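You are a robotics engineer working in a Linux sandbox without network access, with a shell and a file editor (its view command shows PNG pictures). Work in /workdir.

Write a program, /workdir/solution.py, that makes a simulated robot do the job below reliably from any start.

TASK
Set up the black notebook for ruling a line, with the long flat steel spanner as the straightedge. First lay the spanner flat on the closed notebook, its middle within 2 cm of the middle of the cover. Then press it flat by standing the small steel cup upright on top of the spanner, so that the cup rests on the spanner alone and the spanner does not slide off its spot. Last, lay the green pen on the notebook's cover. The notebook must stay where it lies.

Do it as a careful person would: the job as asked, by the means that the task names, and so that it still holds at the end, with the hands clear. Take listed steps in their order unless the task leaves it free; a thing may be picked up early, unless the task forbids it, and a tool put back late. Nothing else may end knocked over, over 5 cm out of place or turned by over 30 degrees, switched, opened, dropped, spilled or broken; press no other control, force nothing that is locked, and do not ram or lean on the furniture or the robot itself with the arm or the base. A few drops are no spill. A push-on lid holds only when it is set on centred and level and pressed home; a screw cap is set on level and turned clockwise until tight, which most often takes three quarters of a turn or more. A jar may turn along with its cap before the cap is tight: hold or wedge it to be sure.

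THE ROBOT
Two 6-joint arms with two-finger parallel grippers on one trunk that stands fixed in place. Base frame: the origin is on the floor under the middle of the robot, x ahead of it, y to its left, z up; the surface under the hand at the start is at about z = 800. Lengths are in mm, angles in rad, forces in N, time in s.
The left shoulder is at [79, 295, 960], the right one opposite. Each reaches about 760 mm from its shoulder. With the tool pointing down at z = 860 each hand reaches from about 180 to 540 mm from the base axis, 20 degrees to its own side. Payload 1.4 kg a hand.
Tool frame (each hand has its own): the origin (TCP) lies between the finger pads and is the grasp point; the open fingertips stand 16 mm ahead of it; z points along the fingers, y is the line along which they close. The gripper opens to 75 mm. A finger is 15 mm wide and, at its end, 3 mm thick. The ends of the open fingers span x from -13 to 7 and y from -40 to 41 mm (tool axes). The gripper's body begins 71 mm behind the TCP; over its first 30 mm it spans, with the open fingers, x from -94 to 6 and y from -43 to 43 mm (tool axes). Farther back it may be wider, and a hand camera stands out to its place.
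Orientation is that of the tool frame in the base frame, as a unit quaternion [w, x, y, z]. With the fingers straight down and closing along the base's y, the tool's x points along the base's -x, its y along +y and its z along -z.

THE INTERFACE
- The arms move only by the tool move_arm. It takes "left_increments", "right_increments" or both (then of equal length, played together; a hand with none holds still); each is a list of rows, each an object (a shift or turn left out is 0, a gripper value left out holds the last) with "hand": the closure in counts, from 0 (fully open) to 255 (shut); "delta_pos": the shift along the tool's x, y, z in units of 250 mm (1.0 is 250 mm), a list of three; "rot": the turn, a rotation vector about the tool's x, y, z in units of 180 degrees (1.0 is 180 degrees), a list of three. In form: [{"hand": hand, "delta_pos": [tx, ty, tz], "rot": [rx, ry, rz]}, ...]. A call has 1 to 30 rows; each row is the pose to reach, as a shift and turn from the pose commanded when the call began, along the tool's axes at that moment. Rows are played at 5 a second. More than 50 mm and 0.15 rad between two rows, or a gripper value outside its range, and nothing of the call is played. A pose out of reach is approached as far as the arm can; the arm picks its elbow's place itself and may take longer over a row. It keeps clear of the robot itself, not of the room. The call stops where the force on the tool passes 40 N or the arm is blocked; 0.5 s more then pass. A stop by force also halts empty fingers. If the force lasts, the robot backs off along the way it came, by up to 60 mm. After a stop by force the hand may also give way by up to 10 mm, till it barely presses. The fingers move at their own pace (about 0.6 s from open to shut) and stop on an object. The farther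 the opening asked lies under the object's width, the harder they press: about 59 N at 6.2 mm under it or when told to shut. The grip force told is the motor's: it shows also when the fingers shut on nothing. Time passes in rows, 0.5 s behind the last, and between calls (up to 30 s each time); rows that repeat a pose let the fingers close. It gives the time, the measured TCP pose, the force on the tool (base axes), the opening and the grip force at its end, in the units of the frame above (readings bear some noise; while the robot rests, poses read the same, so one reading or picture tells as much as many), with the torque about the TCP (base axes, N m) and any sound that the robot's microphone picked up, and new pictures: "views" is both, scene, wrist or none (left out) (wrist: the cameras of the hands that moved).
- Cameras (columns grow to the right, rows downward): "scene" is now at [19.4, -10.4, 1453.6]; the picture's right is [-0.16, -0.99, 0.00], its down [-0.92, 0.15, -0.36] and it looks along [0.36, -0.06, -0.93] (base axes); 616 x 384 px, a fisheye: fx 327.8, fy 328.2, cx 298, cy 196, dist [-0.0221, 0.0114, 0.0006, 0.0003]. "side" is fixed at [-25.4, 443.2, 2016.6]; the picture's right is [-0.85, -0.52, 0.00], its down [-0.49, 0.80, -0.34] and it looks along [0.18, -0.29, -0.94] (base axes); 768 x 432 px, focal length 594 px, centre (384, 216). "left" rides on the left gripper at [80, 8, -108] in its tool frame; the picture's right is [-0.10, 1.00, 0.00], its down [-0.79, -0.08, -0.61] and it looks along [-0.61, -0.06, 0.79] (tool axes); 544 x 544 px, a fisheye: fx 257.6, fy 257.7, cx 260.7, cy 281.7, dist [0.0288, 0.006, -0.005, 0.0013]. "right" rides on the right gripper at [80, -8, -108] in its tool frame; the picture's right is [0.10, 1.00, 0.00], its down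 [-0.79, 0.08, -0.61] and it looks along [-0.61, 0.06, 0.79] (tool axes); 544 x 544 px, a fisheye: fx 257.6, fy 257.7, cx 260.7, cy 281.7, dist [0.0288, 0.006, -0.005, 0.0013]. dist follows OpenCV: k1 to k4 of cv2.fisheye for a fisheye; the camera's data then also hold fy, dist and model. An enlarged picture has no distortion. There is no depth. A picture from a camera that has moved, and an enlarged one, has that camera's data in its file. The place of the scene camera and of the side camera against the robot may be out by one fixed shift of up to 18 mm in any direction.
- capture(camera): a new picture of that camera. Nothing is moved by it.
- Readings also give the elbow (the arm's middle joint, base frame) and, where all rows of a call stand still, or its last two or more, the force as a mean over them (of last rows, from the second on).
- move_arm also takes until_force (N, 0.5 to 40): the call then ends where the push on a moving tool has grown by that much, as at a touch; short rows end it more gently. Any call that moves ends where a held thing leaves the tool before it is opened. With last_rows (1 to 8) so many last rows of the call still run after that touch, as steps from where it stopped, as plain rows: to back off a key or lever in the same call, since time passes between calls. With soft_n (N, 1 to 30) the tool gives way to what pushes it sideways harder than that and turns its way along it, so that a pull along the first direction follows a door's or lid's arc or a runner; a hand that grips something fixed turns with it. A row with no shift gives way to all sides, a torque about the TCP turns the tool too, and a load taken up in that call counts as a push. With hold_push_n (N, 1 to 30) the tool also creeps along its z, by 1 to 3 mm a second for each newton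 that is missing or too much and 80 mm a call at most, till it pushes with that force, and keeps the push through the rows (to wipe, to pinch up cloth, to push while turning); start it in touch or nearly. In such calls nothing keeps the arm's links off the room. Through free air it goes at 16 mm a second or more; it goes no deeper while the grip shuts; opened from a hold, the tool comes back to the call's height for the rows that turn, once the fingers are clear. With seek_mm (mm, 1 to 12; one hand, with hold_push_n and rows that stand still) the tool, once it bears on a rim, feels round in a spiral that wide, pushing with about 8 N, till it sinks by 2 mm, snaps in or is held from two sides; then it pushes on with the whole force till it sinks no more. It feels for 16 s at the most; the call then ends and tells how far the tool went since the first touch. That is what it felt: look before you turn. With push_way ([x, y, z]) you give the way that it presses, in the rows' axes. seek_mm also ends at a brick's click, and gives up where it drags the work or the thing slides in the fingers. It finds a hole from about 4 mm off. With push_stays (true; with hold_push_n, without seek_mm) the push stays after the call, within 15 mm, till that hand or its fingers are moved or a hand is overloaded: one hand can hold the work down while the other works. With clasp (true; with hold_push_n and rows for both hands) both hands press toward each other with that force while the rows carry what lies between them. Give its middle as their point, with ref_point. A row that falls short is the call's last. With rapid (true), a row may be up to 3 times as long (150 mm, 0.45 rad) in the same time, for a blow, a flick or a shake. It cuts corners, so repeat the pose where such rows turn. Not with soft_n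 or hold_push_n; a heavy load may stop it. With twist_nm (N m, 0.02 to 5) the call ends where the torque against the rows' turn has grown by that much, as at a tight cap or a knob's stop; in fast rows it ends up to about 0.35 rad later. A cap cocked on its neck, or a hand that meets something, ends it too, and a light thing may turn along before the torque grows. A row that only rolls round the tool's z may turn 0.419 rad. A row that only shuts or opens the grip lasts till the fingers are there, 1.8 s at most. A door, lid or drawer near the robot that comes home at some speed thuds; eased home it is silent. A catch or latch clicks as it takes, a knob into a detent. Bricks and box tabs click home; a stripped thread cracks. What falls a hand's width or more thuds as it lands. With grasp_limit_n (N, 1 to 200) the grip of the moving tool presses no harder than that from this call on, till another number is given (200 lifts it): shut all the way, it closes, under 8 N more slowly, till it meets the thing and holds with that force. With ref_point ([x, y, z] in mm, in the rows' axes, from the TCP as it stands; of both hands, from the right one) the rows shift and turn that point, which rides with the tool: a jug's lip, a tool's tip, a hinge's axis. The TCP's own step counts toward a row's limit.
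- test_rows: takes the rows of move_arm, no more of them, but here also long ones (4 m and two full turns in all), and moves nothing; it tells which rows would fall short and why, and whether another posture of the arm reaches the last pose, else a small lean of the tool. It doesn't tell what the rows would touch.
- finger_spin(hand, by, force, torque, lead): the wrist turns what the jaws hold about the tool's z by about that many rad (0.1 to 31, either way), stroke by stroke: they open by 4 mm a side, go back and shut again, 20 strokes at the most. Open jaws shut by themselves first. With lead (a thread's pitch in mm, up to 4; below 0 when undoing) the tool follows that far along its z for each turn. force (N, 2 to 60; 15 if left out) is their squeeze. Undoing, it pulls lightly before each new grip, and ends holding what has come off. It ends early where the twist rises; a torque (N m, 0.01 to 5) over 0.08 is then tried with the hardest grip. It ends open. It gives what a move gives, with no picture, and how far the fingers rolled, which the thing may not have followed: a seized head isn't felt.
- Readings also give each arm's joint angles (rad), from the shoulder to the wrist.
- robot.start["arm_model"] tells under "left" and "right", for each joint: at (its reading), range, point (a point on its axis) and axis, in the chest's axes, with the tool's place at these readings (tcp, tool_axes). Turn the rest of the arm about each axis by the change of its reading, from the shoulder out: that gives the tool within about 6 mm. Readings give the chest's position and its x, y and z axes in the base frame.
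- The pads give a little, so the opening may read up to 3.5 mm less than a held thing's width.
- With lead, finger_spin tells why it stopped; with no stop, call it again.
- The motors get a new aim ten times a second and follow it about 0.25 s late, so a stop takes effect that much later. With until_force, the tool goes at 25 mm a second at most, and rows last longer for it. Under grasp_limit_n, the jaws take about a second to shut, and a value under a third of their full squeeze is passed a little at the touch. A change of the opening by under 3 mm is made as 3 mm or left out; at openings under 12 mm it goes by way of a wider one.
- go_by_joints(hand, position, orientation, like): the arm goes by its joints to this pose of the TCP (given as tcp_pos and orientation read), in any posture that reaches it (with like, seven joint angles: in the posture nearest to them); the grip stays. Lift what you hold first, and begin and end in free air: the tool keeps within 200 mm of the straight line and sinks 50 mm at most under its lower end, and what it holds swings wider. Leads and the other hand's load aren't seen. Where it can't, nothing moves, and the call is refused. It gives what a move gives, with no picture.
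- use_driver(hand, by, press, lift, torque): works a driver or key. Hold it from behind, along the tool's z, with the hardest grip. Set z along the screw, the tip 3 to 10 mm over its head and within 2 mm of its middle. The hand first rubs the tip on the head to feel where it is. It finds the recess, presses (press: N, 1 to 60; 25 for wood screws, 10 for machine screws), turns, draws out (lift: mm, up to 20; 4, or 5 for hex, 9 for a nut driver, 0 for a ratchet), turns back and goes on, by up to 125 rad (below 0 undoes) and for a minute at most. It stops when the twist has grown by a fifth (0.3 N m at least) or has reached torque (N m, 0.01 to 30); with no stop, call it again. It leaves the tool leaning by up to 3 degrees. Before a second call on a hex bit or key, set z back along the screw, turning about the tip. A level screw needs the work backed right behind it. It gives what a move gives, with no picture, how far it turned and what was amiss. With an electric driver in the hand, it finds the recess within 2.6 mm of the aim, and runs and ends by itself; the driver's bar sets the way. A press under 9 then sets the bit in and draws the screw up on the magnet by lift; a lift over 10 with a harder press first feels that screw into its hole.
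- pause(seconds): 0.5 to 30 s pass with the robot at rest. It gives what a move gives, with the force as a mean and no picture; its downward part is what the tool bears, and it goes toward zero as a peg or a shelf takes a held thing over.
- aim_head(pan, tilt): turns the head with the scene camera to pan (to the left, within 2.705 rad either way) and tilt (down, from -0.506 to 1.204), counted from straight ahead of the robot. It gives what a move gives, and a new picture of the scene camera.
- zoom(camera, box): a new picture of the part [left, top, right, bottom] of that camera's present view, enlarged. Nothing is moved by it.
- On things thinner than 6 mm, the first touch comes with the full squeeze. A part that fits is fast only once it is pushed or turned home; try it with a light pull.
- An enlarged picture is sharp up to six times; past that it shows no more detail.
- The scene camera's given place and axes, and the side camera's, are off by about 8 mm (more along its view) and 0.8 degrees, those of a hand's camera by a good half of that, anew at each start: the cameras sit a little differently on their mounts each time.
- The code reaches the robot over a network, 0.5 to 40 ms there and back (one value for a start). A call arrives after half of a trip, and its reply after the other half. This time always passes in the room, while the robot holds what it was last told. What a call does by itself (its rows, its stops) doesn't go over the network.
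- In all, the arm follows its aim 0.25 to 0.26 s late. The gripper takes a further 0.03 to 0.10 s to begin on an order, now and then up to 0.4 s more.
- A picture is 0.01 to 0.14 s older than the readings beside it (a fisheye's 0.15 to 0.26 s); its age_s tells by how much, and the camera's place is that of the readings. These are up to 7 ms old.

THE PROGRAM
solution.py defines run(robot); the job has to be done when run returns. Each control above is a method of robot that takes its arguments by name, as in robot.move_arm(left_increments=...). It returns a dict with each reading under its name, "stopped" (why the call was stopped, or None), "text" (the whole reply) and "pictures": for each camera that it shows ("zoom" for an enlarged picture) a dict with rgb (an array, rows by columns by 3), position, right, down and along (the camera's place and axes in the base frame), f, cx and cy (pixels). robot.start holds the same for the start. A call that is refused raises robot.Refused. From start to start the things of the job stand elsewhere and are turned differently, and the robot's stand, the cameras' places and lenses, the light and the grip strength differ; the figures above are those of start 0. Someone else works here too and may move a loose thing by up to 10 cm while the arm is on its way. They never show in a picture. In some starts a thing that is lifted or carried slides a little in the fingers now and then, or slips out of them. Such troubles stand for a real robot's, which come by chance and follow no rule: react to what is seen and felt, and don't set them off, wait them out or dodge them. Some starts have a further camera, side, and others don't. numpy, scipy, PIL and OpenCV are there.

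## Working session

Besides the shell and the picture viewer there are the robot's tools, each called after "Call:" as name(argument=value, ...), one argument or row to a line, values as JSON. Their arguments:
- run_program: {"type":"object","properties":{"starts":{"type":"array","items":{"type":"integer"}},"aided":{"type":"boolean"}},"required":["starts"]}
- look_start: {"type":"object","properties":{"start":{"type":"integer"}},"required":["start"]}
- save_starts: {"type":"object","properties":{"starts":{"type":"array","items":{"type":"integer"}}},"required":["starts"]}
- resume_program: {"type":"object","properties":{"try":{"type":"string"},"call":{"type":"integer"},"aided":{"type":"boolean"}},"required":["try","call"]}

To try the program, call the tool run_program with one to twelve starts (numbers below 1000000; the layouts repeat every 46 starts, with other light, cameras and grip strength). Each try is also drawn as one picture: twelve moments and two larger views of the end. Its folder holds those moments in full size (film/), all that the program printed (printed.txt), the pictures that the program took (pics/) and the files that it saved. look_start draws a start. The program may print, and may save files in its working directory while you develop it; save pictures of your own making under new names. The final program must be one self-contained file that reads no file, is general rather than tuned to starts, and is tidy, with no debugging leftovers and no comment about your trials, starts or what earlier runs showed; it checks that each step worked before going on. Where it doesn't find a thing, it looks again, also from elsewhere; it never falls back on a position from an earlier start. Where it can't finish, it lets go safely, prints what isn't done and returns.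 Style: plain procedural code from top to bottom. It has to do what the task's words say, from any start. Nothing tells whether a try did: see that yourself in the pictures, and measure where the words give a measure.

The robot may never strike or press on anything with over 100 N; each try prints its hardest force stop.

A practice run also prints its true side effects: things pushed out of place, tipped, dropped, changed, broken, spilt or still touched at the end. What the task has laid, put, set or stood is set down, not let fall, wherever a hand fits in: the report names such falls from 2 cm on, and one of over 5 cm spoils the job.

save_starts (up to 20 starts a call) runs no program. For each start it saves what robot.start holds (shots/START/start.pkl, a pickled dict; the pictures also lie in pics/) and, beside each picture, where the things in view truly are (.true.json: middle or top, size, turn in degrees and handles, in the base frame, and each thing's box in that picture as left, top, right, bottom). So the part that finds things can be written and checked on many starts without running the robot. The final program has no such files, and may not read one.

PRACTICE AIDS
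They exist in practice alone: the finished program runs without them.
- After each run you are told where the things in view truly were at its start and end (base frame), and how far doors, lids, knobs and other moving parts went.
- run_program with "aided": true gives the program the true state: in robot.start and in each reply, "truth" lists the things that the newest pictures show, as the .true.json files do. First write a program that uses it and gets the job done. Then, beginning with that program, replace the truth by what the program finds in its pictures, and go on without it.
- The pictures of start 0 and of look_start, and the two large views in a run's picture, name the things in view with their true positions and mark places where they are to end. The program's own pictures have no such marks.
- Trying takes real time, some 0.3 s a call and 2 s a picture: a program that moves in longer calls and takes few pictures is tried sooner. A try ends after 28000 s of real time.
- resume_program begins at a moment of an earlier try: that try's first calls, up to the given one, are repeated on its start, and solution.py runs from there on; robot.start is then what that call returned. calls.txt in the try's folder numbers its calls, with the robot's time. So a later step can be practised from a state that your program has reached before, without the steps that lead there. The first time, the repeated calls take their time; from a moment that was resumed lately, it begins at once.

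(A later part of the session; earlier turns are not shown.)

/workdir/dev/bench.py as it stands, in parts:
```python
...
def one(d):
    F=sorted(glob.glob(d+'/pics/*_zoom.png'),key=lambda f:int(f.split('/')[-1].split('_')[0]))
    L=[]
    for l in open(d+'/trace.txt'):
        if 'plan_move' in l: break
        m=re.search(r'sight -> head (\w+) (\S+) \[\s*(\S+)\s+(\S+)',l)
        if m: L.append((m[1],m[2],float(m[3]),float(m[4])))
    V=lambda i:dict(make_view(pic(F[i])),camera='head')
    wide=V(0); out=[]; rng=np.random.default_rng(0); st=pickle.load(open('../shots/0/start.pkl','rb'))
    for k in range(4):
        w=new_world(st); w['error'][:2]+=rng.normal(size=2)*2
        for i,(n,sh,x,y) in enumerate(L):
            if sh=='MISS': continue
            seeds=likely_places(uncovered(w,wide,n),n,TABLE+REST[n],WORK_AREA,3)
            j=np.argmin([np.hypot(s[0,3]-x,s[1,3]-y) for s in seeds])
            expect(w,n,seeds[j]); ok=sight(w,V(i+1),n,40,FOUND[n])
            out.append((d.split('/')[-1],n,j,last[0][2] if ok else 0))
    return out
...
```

View /workdir/runs/017_start941/film.png

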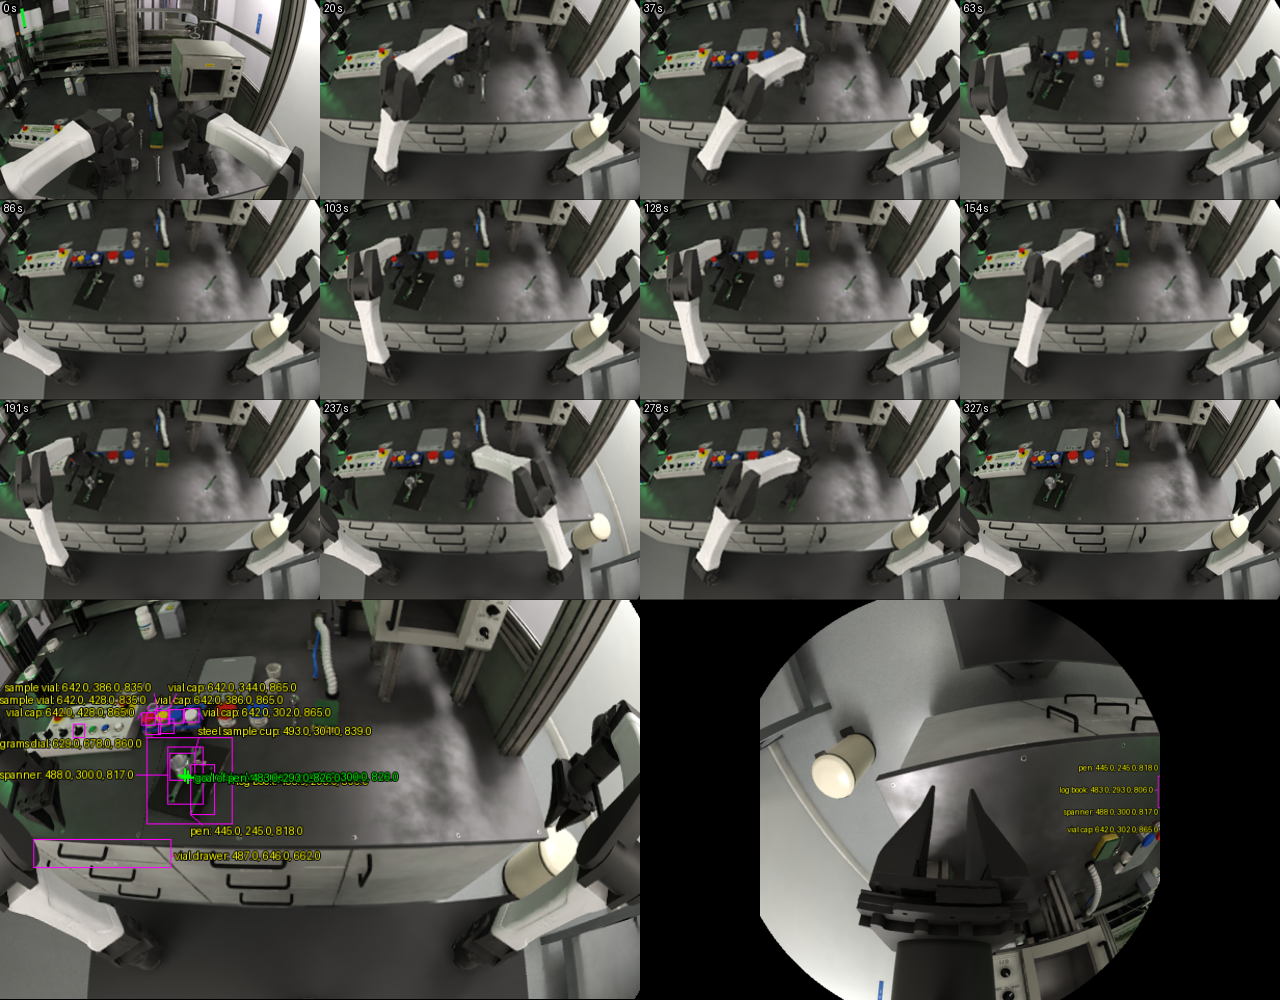

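```bash
cd /workdir && for s in 941 932 945; do echo "=== $s"; ls runs/017_start$s/pics | grep png | tr '\n' ' '; echo; grep -n -i -E "zoom|wrist|aim_head" runs/017_start$s/calls.txt | cut -c1-110 | head -48; done
```

```text
=== 941
000_left.png 000_right.png 000_scene.png 000_side.png 004_scene.png 005_zoom.png 006_zoom.png 007_zoom.png 008_zoom.png 009_zoom.png 010_zoom.png 011_zoom.png 012_zoom.png 013_zoom.png 015_zoom.png 016_zoom.png 017_zoom.png 021_left.png 028_left.png 031_left.png 051_left.png 064_left.png 072_left.png 076_left.png 093_left.png 105_zoom.png 106_zoom.png 107_zoom.png 108_zoom.png 109_zoom.png 112_left.png 116_left.png 133_left.png 145_left.png 148_left.png 166_left.png 176_zoom.png 177_zoom.png 178_zoom.png 179_zoom.png 180_zoom.png 184_left.png 189_left.png 205_left.png 213_left.png 217_left.png 222_left.png 230_left.png 234_left.png 245_zoom.png 246_zoom.png 247_zoom.png 248_zoom.png 249_zoom.png 252_right.png 259_right.png 276_right.png 288_right.png 291_right.png 309_right.png 320_zoom.png 321_zoom.png 322_zoom.png 323_zoom.png 324_zoom.png 327_left.png 332_left.png 346_left.png 356_left.png 360_left.png 375_left.png 396_left.png 405_zoom.png 406_zoom.png 407_zoom.png 408_zoom.png 409_zoom.png 
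3:3 7.9 s aim_head
4:4 8.0 s zoom
5:5 8.5 s zoom
6:6 9.2 s zoom
7:7 9.9 s zoom
8:8 10.6 s zoom
9:9 11.3 s zoom
10:10 12.0 s zoom
11:11 12.7 s zoom
12:12 13.4 s zoom
13:13 14.2 s zoom
14:14 14.6 s zoom
15:15 14.9 s zoom
91:91 86.1 s zoom
92:92 86.2 s zoom
93:93 86.6 s zoom
94:94 86.7 s zoom
95:95 86.9 s zoom
154:154 138.9 s zoom
155:155 139.0 s zoom
156:156 139.4 s zoom
157:157 139.5 s zoom
158:158 139.6 s zoom
217:217 194.6 s zoom
218:218 194.6 s zoom
219:219 195.0 s zoom
220:220 195.1 s zoom
221:221 195.2 s zoom
287:287 254.5 s zoom
288:288 254.6 s zoom
289:289 254.9 s zoom
290:290 255.0 s zoom
291:291 255.1 s zoom
367:367 326.0 s zoom
368:368 326.1 s zoom
369:369 326.5 s zoom
370:370 326.5 s zoom
371:371 326.7 s zoom
=== 932
000_left.png 000_right.png 000_scene.png 000_side.png 004_scene.png 005_zoom.png 006_zoom.png 007_zoom.png 008_zoom.png 009_zoom.png 013_right.png 017_right.png 031_right.png 043_right.png 049_right.png 064_right.png 075_zoom.png 076_zoom.png 077_zoom.png 078_zoom.png 079_zoom.png 083_left.png 086_left.png 101_left.png 113_left.png 118_left.png 136_left.png 147_zoom.png 148_zoom.png 149_zoom.png 151_zoom.png 152_zoom.png 156_left.png 162_left.png 180_left.png 194_zoom.png 195_zoom.png 196_zoom.png 197_zoom.png 198_zoom.png 201_left.png 206_left.png 225_left.png 237_left.png 242_left.png 249_left.png 253_left.png 258_left.png 268_zoom.png 269_zoom.png 270_zoom.png 271_zoom.png 272_zoom.png 275_right.png 279_right.png 295_right.png 306_right.png 309_right.png 312_right.png 334_right.png 343_zoom.png 344_zoom.png 345_zoom.png 346_zoom.png 347_zoom.png 351_left.png 357_left.png 373_left.png 383_left.png 389_left.png 403_left.png 414_zoom.png 415_zoom.png 416_zoom.png 417_zoom.png 418_zoom.png 
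3:3 7.5 s aim_head
4:4 7.6 s zoom
5:5 8.3 s zoom
6:6 8.6 s zoom
7:7 9.0 s zoom
8:8 9.4 s zoom
64:64 63.9 s zoom
65:65 63.9 s zoom
66:66 64.1 s zoom
67:67 64.2 s zoom
68:68 64.4 s zoom
127:127 123.2 s zoom
128:128 123.3 s zoom
129:129 123.5 s zoom
130:130 123.6 s zoom
131:131 123.7 s zoom
168:168 162.3 s zoom
169:169 162.3 s zoom
170:170 162.7 s zoom
171:171 162.8 s zoom
172:172 163.0 s zoom
236:236 229.8 s zoom
237:237 229.9 s zoom
238:238 230.1 s zoom
239:239 230.2 s zoom
240:240 230.3 s zoom
307:307 294.7 s zoom
308:308 294.7 s zoom
309:309 294.9 s zoom
310:310 295.0 s zoom
311:311 295.2 s zoom
374:374 357.9 s zoom
375:375 358.0 s zoom
376:376 358.2 s zoom
377:377 358.3 s zoom
378:378 358.5 s zoom
=== 945
000_left.png 000_right.png 000_scene.png 000_side.png 004_scene.png 005_zoom.png 006_zoom.png 007_zoom.png 008_zoom.png 009_zoom.png 013_left.png 017_left.png 028_zoom.png 029_zoom.png 030_zoom.png 031_zoom.png 032_zoom.png 036_left.png 042_left.png 056_left.png 068_left.png 074_left.png 091_left.png 103_zoom.png 104_zoom.png 105_zoom.png 106_zoom.png 107_zoom.png 111_left.png 115_left.png 133_left.png 145_left.png 149_left.png 156_left.png 161_left.png 164_left.png 174_zoom.png 175_zoom.png 176_zoom.png 177_zoom.png 178_zoom.png 182_right.png 189_right.png 205_right.png 215_right.png 219_right.png 237_right.png 247_zoom.png 248_zoom.png 249_zoom.png 250_zoom.png 251_zoom.png 254_left.png 260_left.png 275_left.png 284_left.png 289_left.png 305_left.png 316_zoom.png 317_zoom.png 318_zoom.png 319_zoom.png 320_zoom.png 
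3:3 8.0 s aim_head
4:4 8.0 s zoom
5:5 8.6 s zoom
6:6 8.8 s zoom
7:7 9.2 s zoom
8:8 9.5 s zoom
23:23 30.0 s zoom
24:24 30.0 s zoom
25:25 30.2 s zoom
26:26 30.3 s zoom
27:27 30.4 s zoom
87:87 91.0 s zoom
88:88 91.0 s zoom
89:89 91.3 s zoom
90:90 91.4 s zoom
91:91 91.6 s zoom
150:150 149.6 s zoom
151:151 149.7 s zoom
152:152 150.0 s zoom
153:153 150.2 s zoom
154:154 150.4 s zoom
216:216 215.8 s zoom
217:217 215.9 s zoom
218:218 216.1 s zoom
219:219 216.2 s zoom
220:220 216.3 s zoom
280:280 277.5 s zoom
281:281 277.5 s zoom
282:282 277.7 s zoom
283:283 277.8 s zoom
284:284 277.9 s zoom
```

View /workdir/runs/017_start932/film.png

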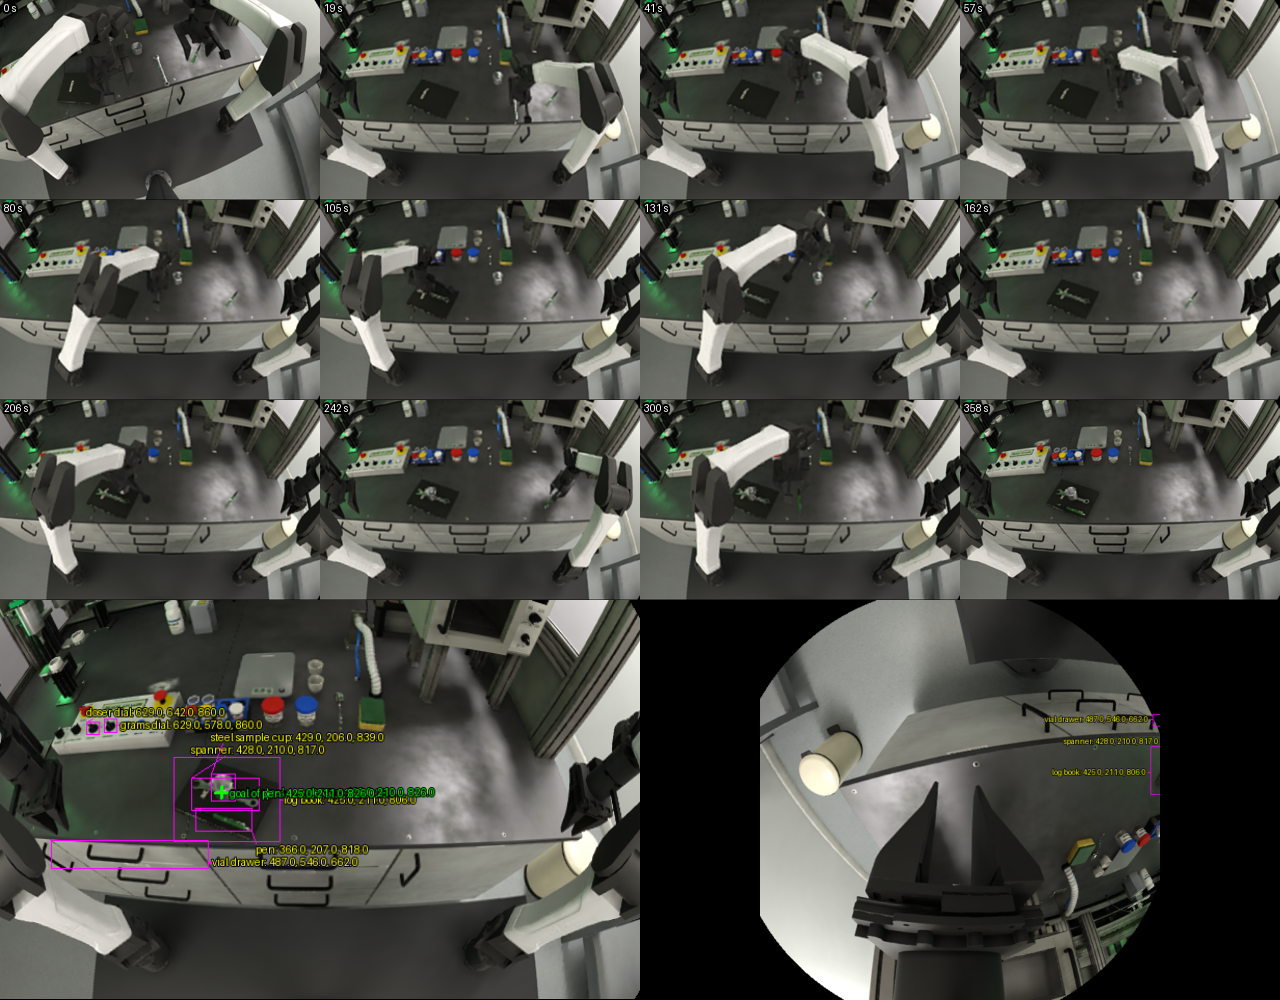

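View /workdir/runs/017_start945/film.png

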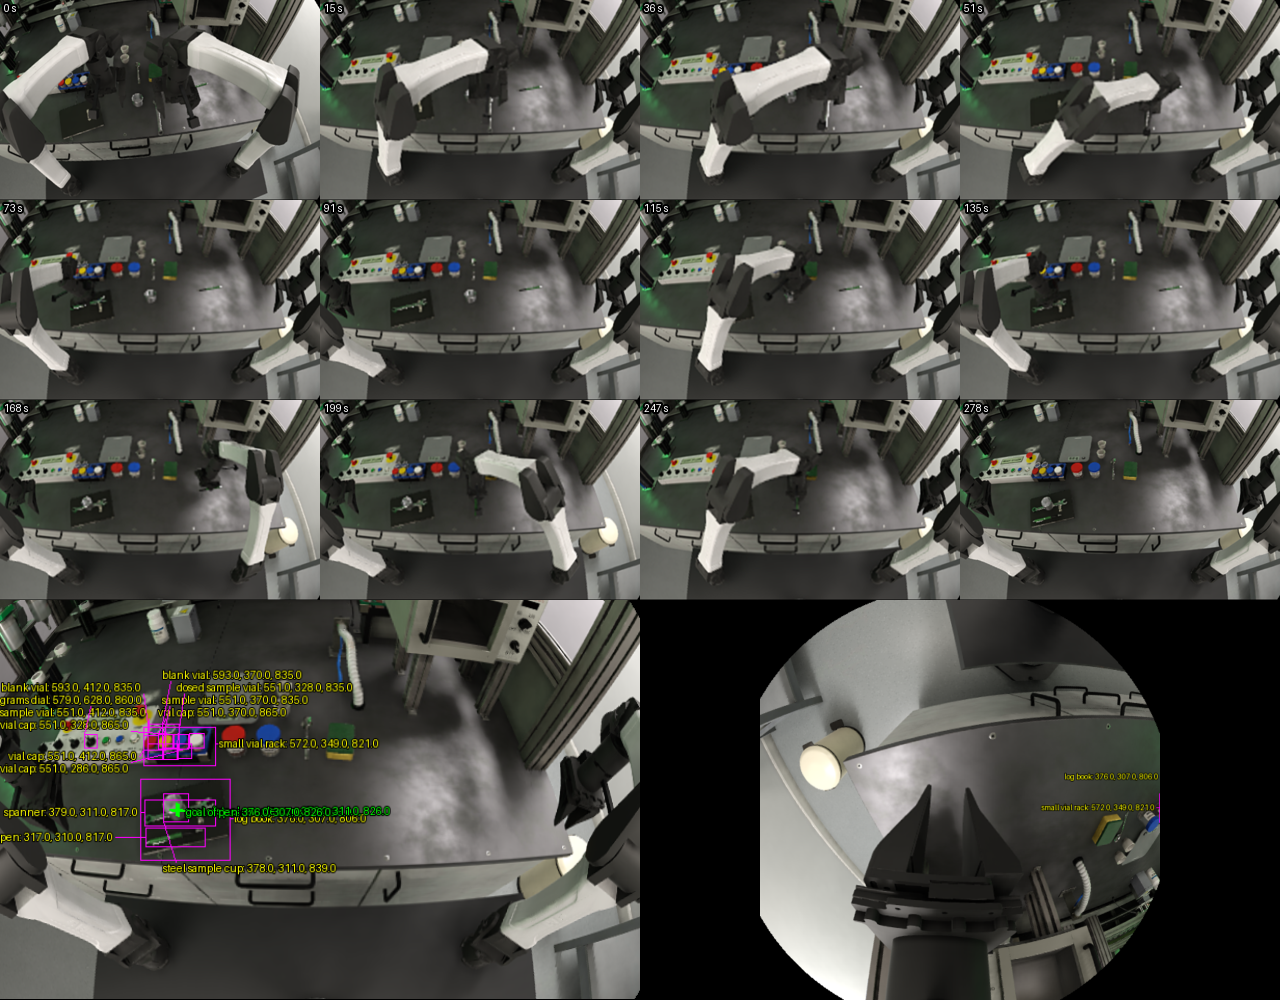

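```bash
cd /workdir && cat > /tmp/mont.py <<'EOF'
import cv2, numpy as np
rows = [("941", ["093_left", "106_zoom", "108_zoom", "179_zoom"]),
        ("932", ["156_left", "162_left", "180_left", "225_left"]),
        ("945", ["005_zoom", "028_zoom", "013_left", "017_left"])]
out = []
for s, names in rows:
    tiles = []
    for n in names:
        im = cv2.imread(f"runs/017_start{s}/pics/{n}.png")
        k = 460 / max(im.shape[:2])
        im = cv2.resize(im, None, fx=k, fy=k, interpolation=cv2.INTER_AREA)
        im = (255 * (im / 255.0) ** 0.7).astype(np.uint8)
        t = np.zeros((460, 460, 3), np.uint8); t[:im.shape[0], :im.shape[1]] = im[:460, :460]
        cv2.putText(t, f"{s} {n}", (5, 18), 0, 0.55, (0, 255, 255), 1)
        tiles.append(t)
    out.append(np.hstack(tiles))
cv2.imwrite("/workdir/dev/retries_017.png", np.vstack(out))
EOF
python3 /tmp/mont.py; sed -n 128,168p runs/017_start932/calls.txt | cut -c1-140
```

```text
128 123.3 s zoom
129 123.5 s zoom
130 123.6 s zoom
131 123.7 s zoom
132 126.5 s move_arm
133 130.8 s move_arm
134 131.6 s move_arm
135 132.7 s move_arm
136 134.1 s move_arm
137 134.8 s move_arm
138 135.7 s move_arm
139 136.5 s move_arm
140 137.2 s move_arm
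141 138.2 s move_arm
142 138.9 s move_arm
143 139.7 s move_arm
144 140.4 s move_arm
145 141.2 s move_arm
146 142.0 s move_arm
147 142.7 s move_arm
148 143.5 s move_arm
149 144.2 s move_arm
150 145.0 s move_arm
151 145.7 s move_arm
152 146.5 s move_arm
153 147.2 s move_arm
154 148.0 s move_arm
155 148.7 s move_arm
156 149.5 s move_arm
157 150.6 s move_arm
158 151.3 s move_arm
159 152.1 s move_arm
160 152.9 s move_arm
161 153.7 s move_arm
162 154.4 s move_arm
163 155.2 s move_arm
164 156.2 s move_arm
165 156.9 s move_arm
166 157.7 s move_arm
167 162.2 s move_arm
168 162.3 s zoom
```

View /workdir/dev/retries_017.png

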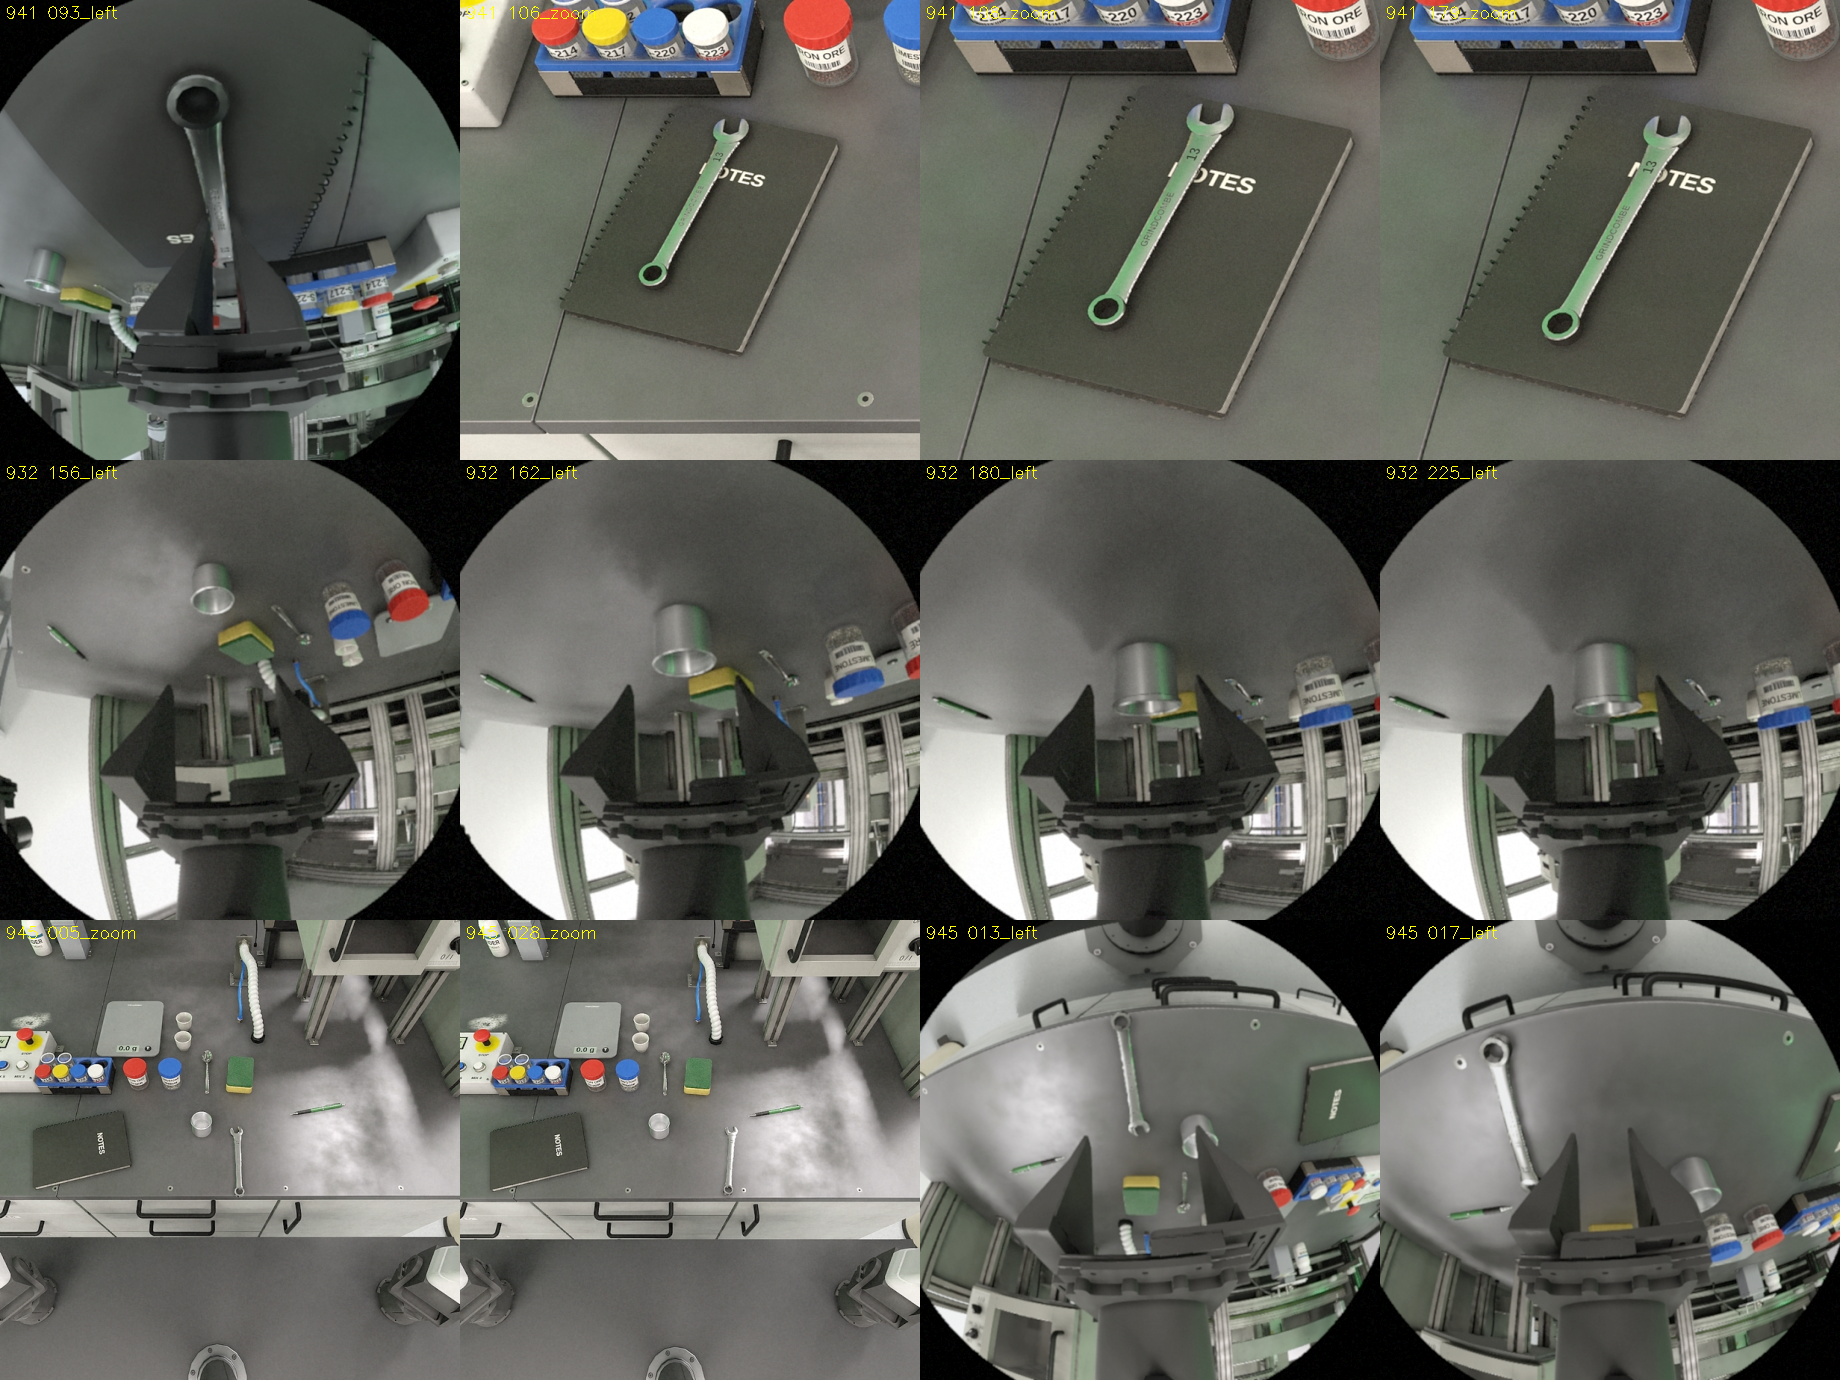

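```bash
cd /workdir && cat > /tmp/mont2.py <<'EOF'
import cv2, numpy as np, glob
def tile(path, label, size=380):
    im = cv2.imread(path)
    k = size / max(im.shape[:2])
    im = cv2.resize(im, None, fx=k, fy=k, interpolation=cv2.INTER_AREA)
    im = (255 * (im / 255.0) ** 0.7).astype(np.uint8)
    t = np.zeros((size, size, 3), np.uint8); t[:im.shape[0], :im.shape[1]] = im[:size, :size]
    cv2.putText(t, label, (5, size - 8), 0, 0.55, (0, 255, 255), 1)
    return t
tiles = []
for d in sorted(glob.glob("runs/017_start*")):
    z = sorted(glob.glob(d + "/pics/*_zoom.png"))
    tiles.append(tile(z[-4], d[-3:] + " end"))
for s in ("948", "959"):
    allp = sorted(glob.glob(f"runs/017_start{s}/pics/*.png"))
    firsts = [p for q, p in zip(allp, allp[1:]) if "zoom" in p and "zoom" not in q]
    for i, p in enumerate(firsts[:2]):
        tiles.append(tile(p, f"{s} survey {i+1}"))
tiles.append(np.zeros_like(tiles[0]))
cv2.imwrite("/workdir/dev/ends_017.png", np.vstack([np.hstack(tiles[i:i+5]) for i in (0, 5, 10)]))
EOF
python3 /tmp/mont2.py; for d in runs/017*; do cmp $d/solution.py solution.py && echo same; done | sort | uniq -c
```

```text
     10 same
```

View /workdir/dev/ends_017.png

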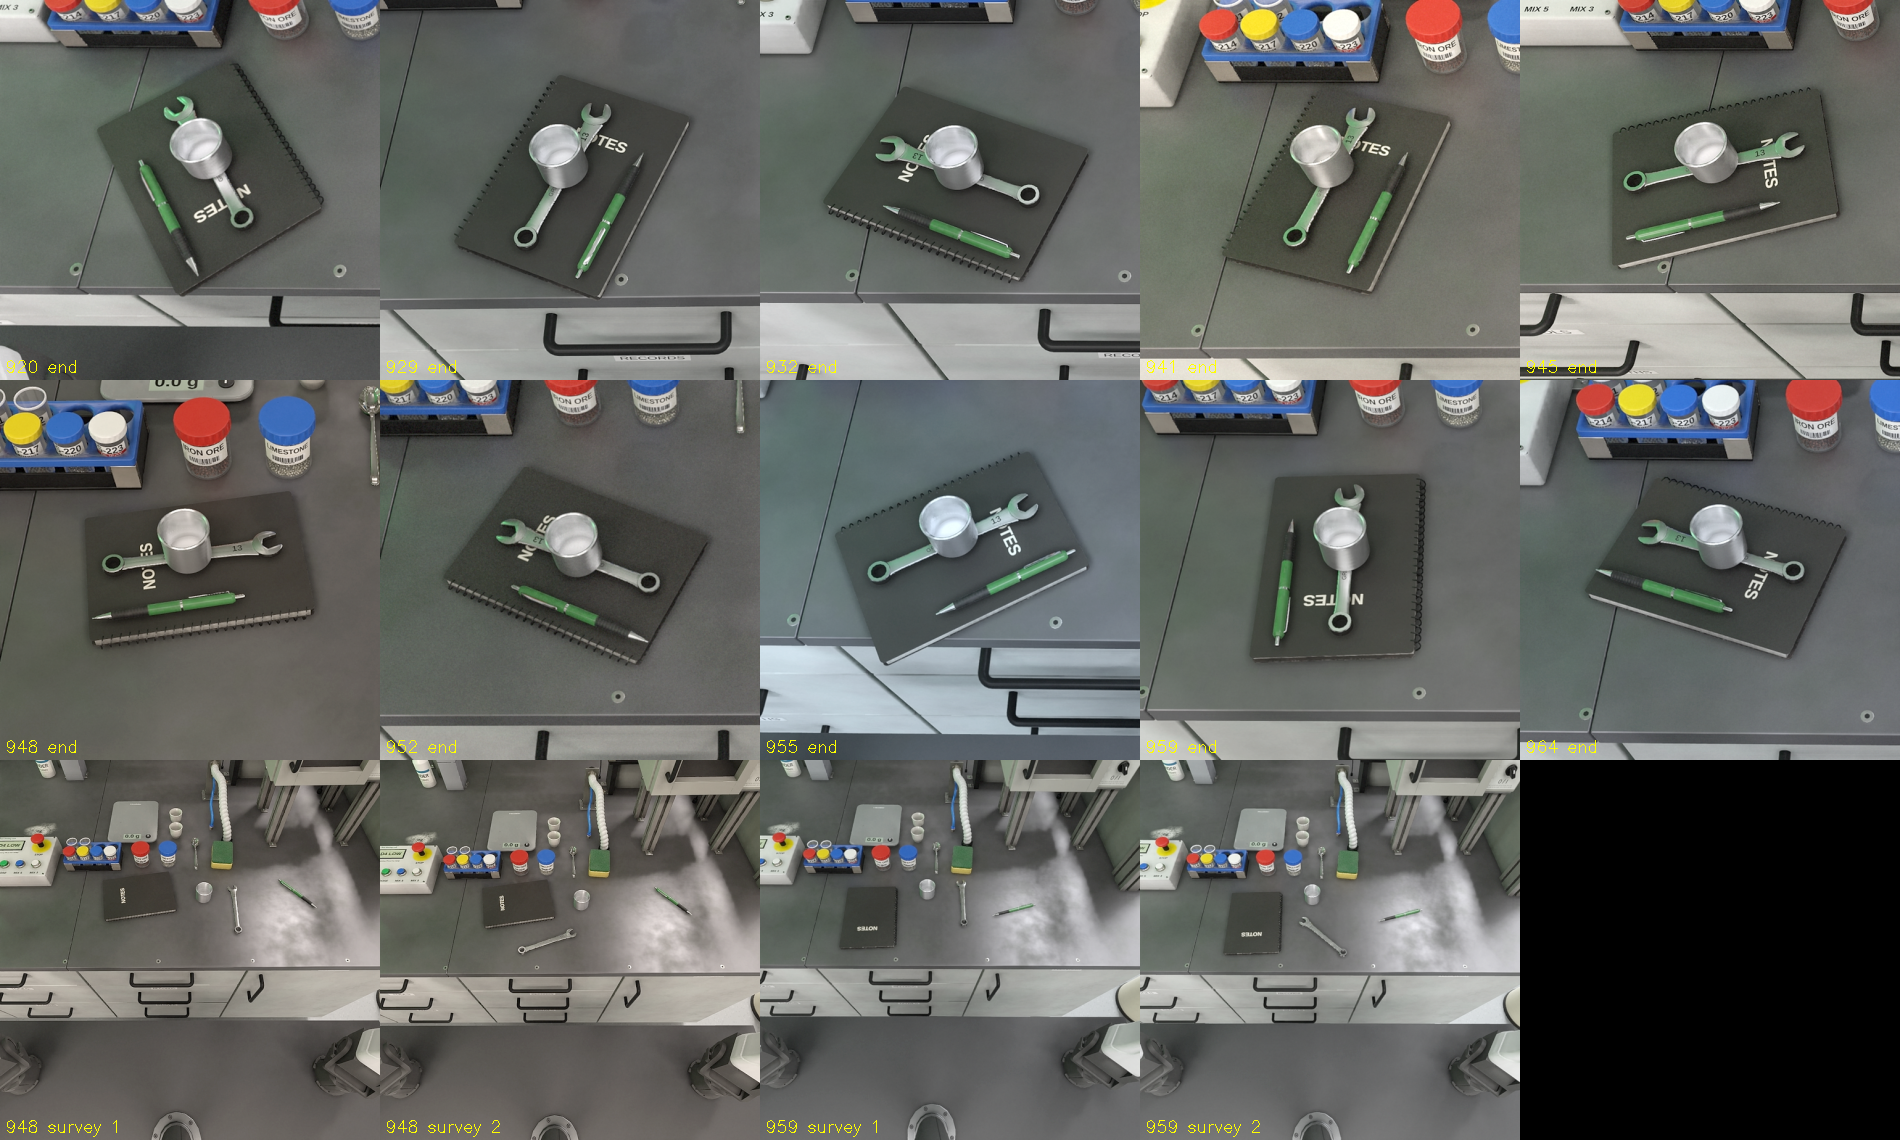

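```bash
cd /workdir && cat > /tmp/mont3.py <<'EOF'
import cv2, numpy as np, glob
def tile(path, label, size=460):
    im = cv2.imread(path)
    k = size / max(im.shape[:2])
    im = cv2.resize(im, None, fx=k, fy=k, interpolation=cv2.INTER_AREA)
    im = (255 * (im / 255.0) ** 0.7).astype(np.uint8)
    t = np.zeros((size, size, 3), np.uint8); t[:im.shape[0], :im.shape[1]] = im[:size, :size]
    cv2.putText(t, label, (5, size - 8), 0, 0.55, (0, 255, 255), 1)
    return t
rows = []
for s in ("948", "959"):
    allp = sorted(glob.glob(f"runs/017_start{s}/pics/*.png"))
    print(s, [p.split("/")[-1][:-4] for p in allp[:45]])
    firsts = [p for q, p in zip(allp, allp[1:]) if "zoom" in p and "zoom" not in q]
    rows.append(np.hstack([tile(p, f"{s} survey {i+1} " + p.split("/")[-1]) for i, p in enumerate(firsts[:4])]))
cv2.imwrite("/workdir/dev/moved_017.png", np.vstack(rows))
EOF
python3 /tmp/mont3.py
```

```text
948 ['000_left', '000_right', '000_scene', '000_side', '004_scene', '005_zoom', '006_zoom', '007_zoom', '008_zoom', '009_zoom', '013_right', '017_right', '032_right', '043_right', '049_right', '065_right', '076_zoom', '077_zoom', '078_zoom', '079_zoom', '080_zoom', '084_left', '087_left', '091_left', '102_zoom', '103_zoom', '104_zoom', '105_zoom', '106_zoom', '110_left', '113_left', '129_left', '141_left', '145_left', '160_left', '169_zoom', '170_zoom', '171_zoom', '172_zoom', '173_zoom', '177_left', '183_left', '202_left', '214_left', '219_left']
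959 ['000_left', '000_right', '000_scene', '000_side', '004_scene', '005_zoom', '006_zoom', '007_zoom', '008_zoom', '009_zoom', '013_right', '016_right', '029_right', '039_right', '046_right', '064_right', '076_zoom', '077_zoom', '078_zoom', '079_zoom', '080_zoom', '084_left', '089_left', '101_left', '120_zoom', '121_zoom', '122_zoom', '123_zoom', '124_zoom', '128_left', '131_left', '142_left', '152_left', '156_left', '172_left', '181_zoom', '182_zoom', '183_zoom', '184_zoom', '185_zoom', '189_left', '193_left', '210_left', '221_left', '225_left']
```

View /workdir/dev/moved_017.png

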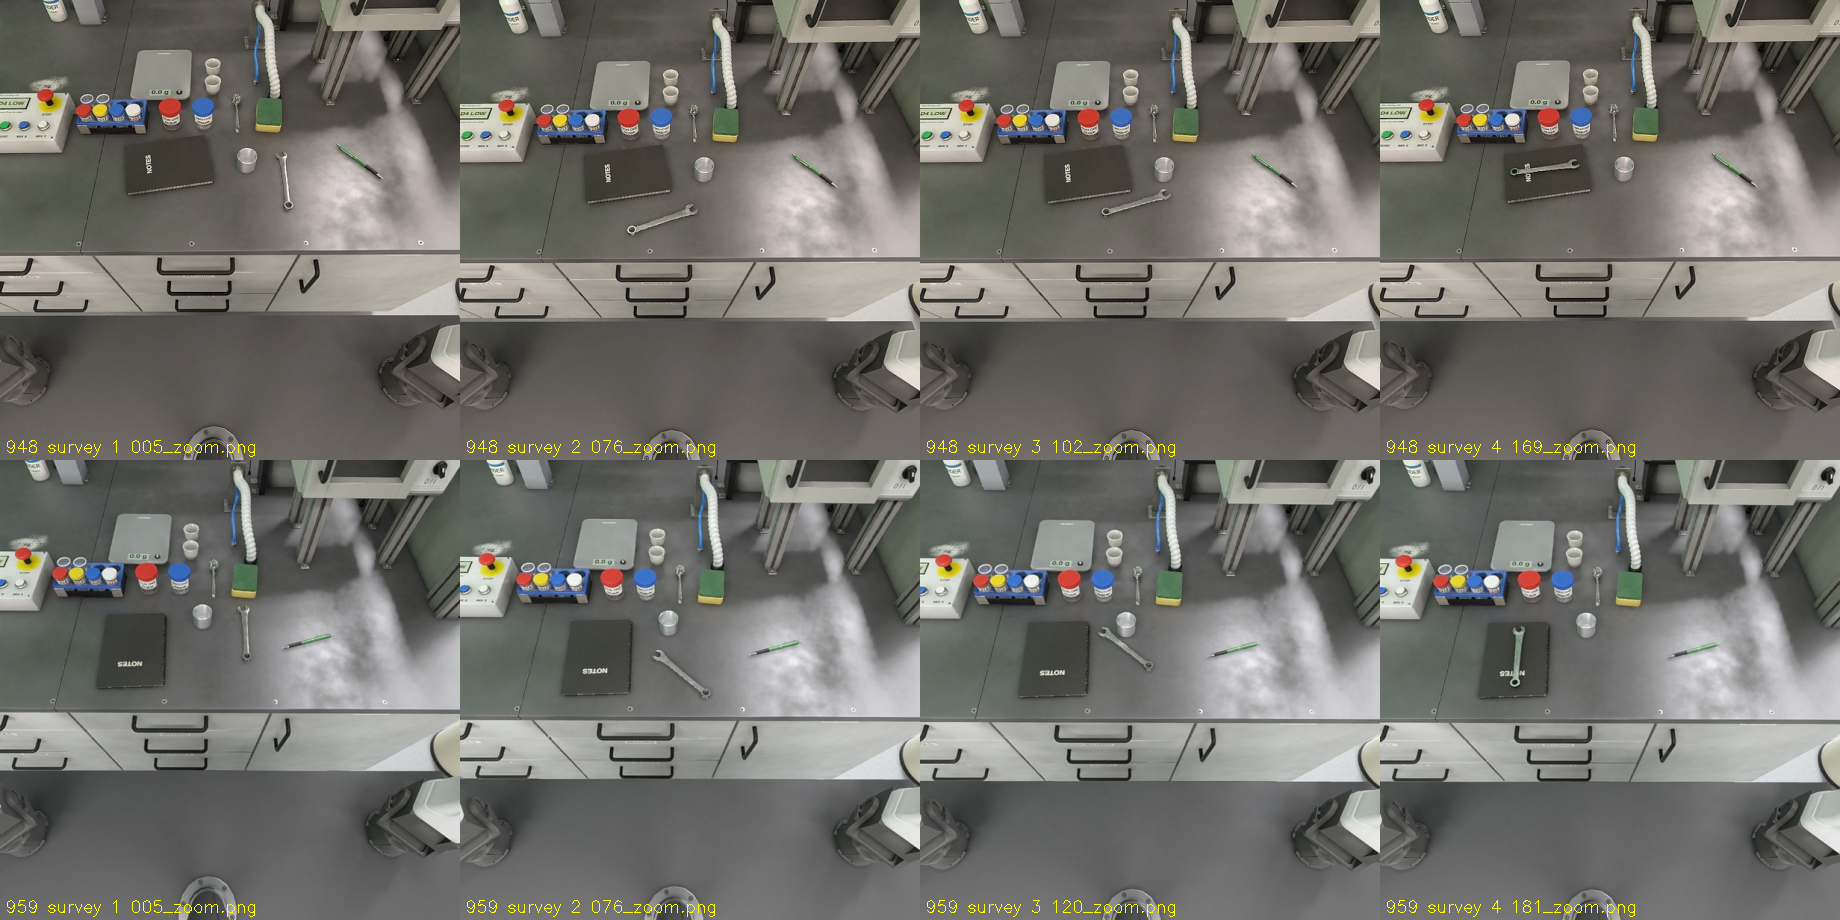

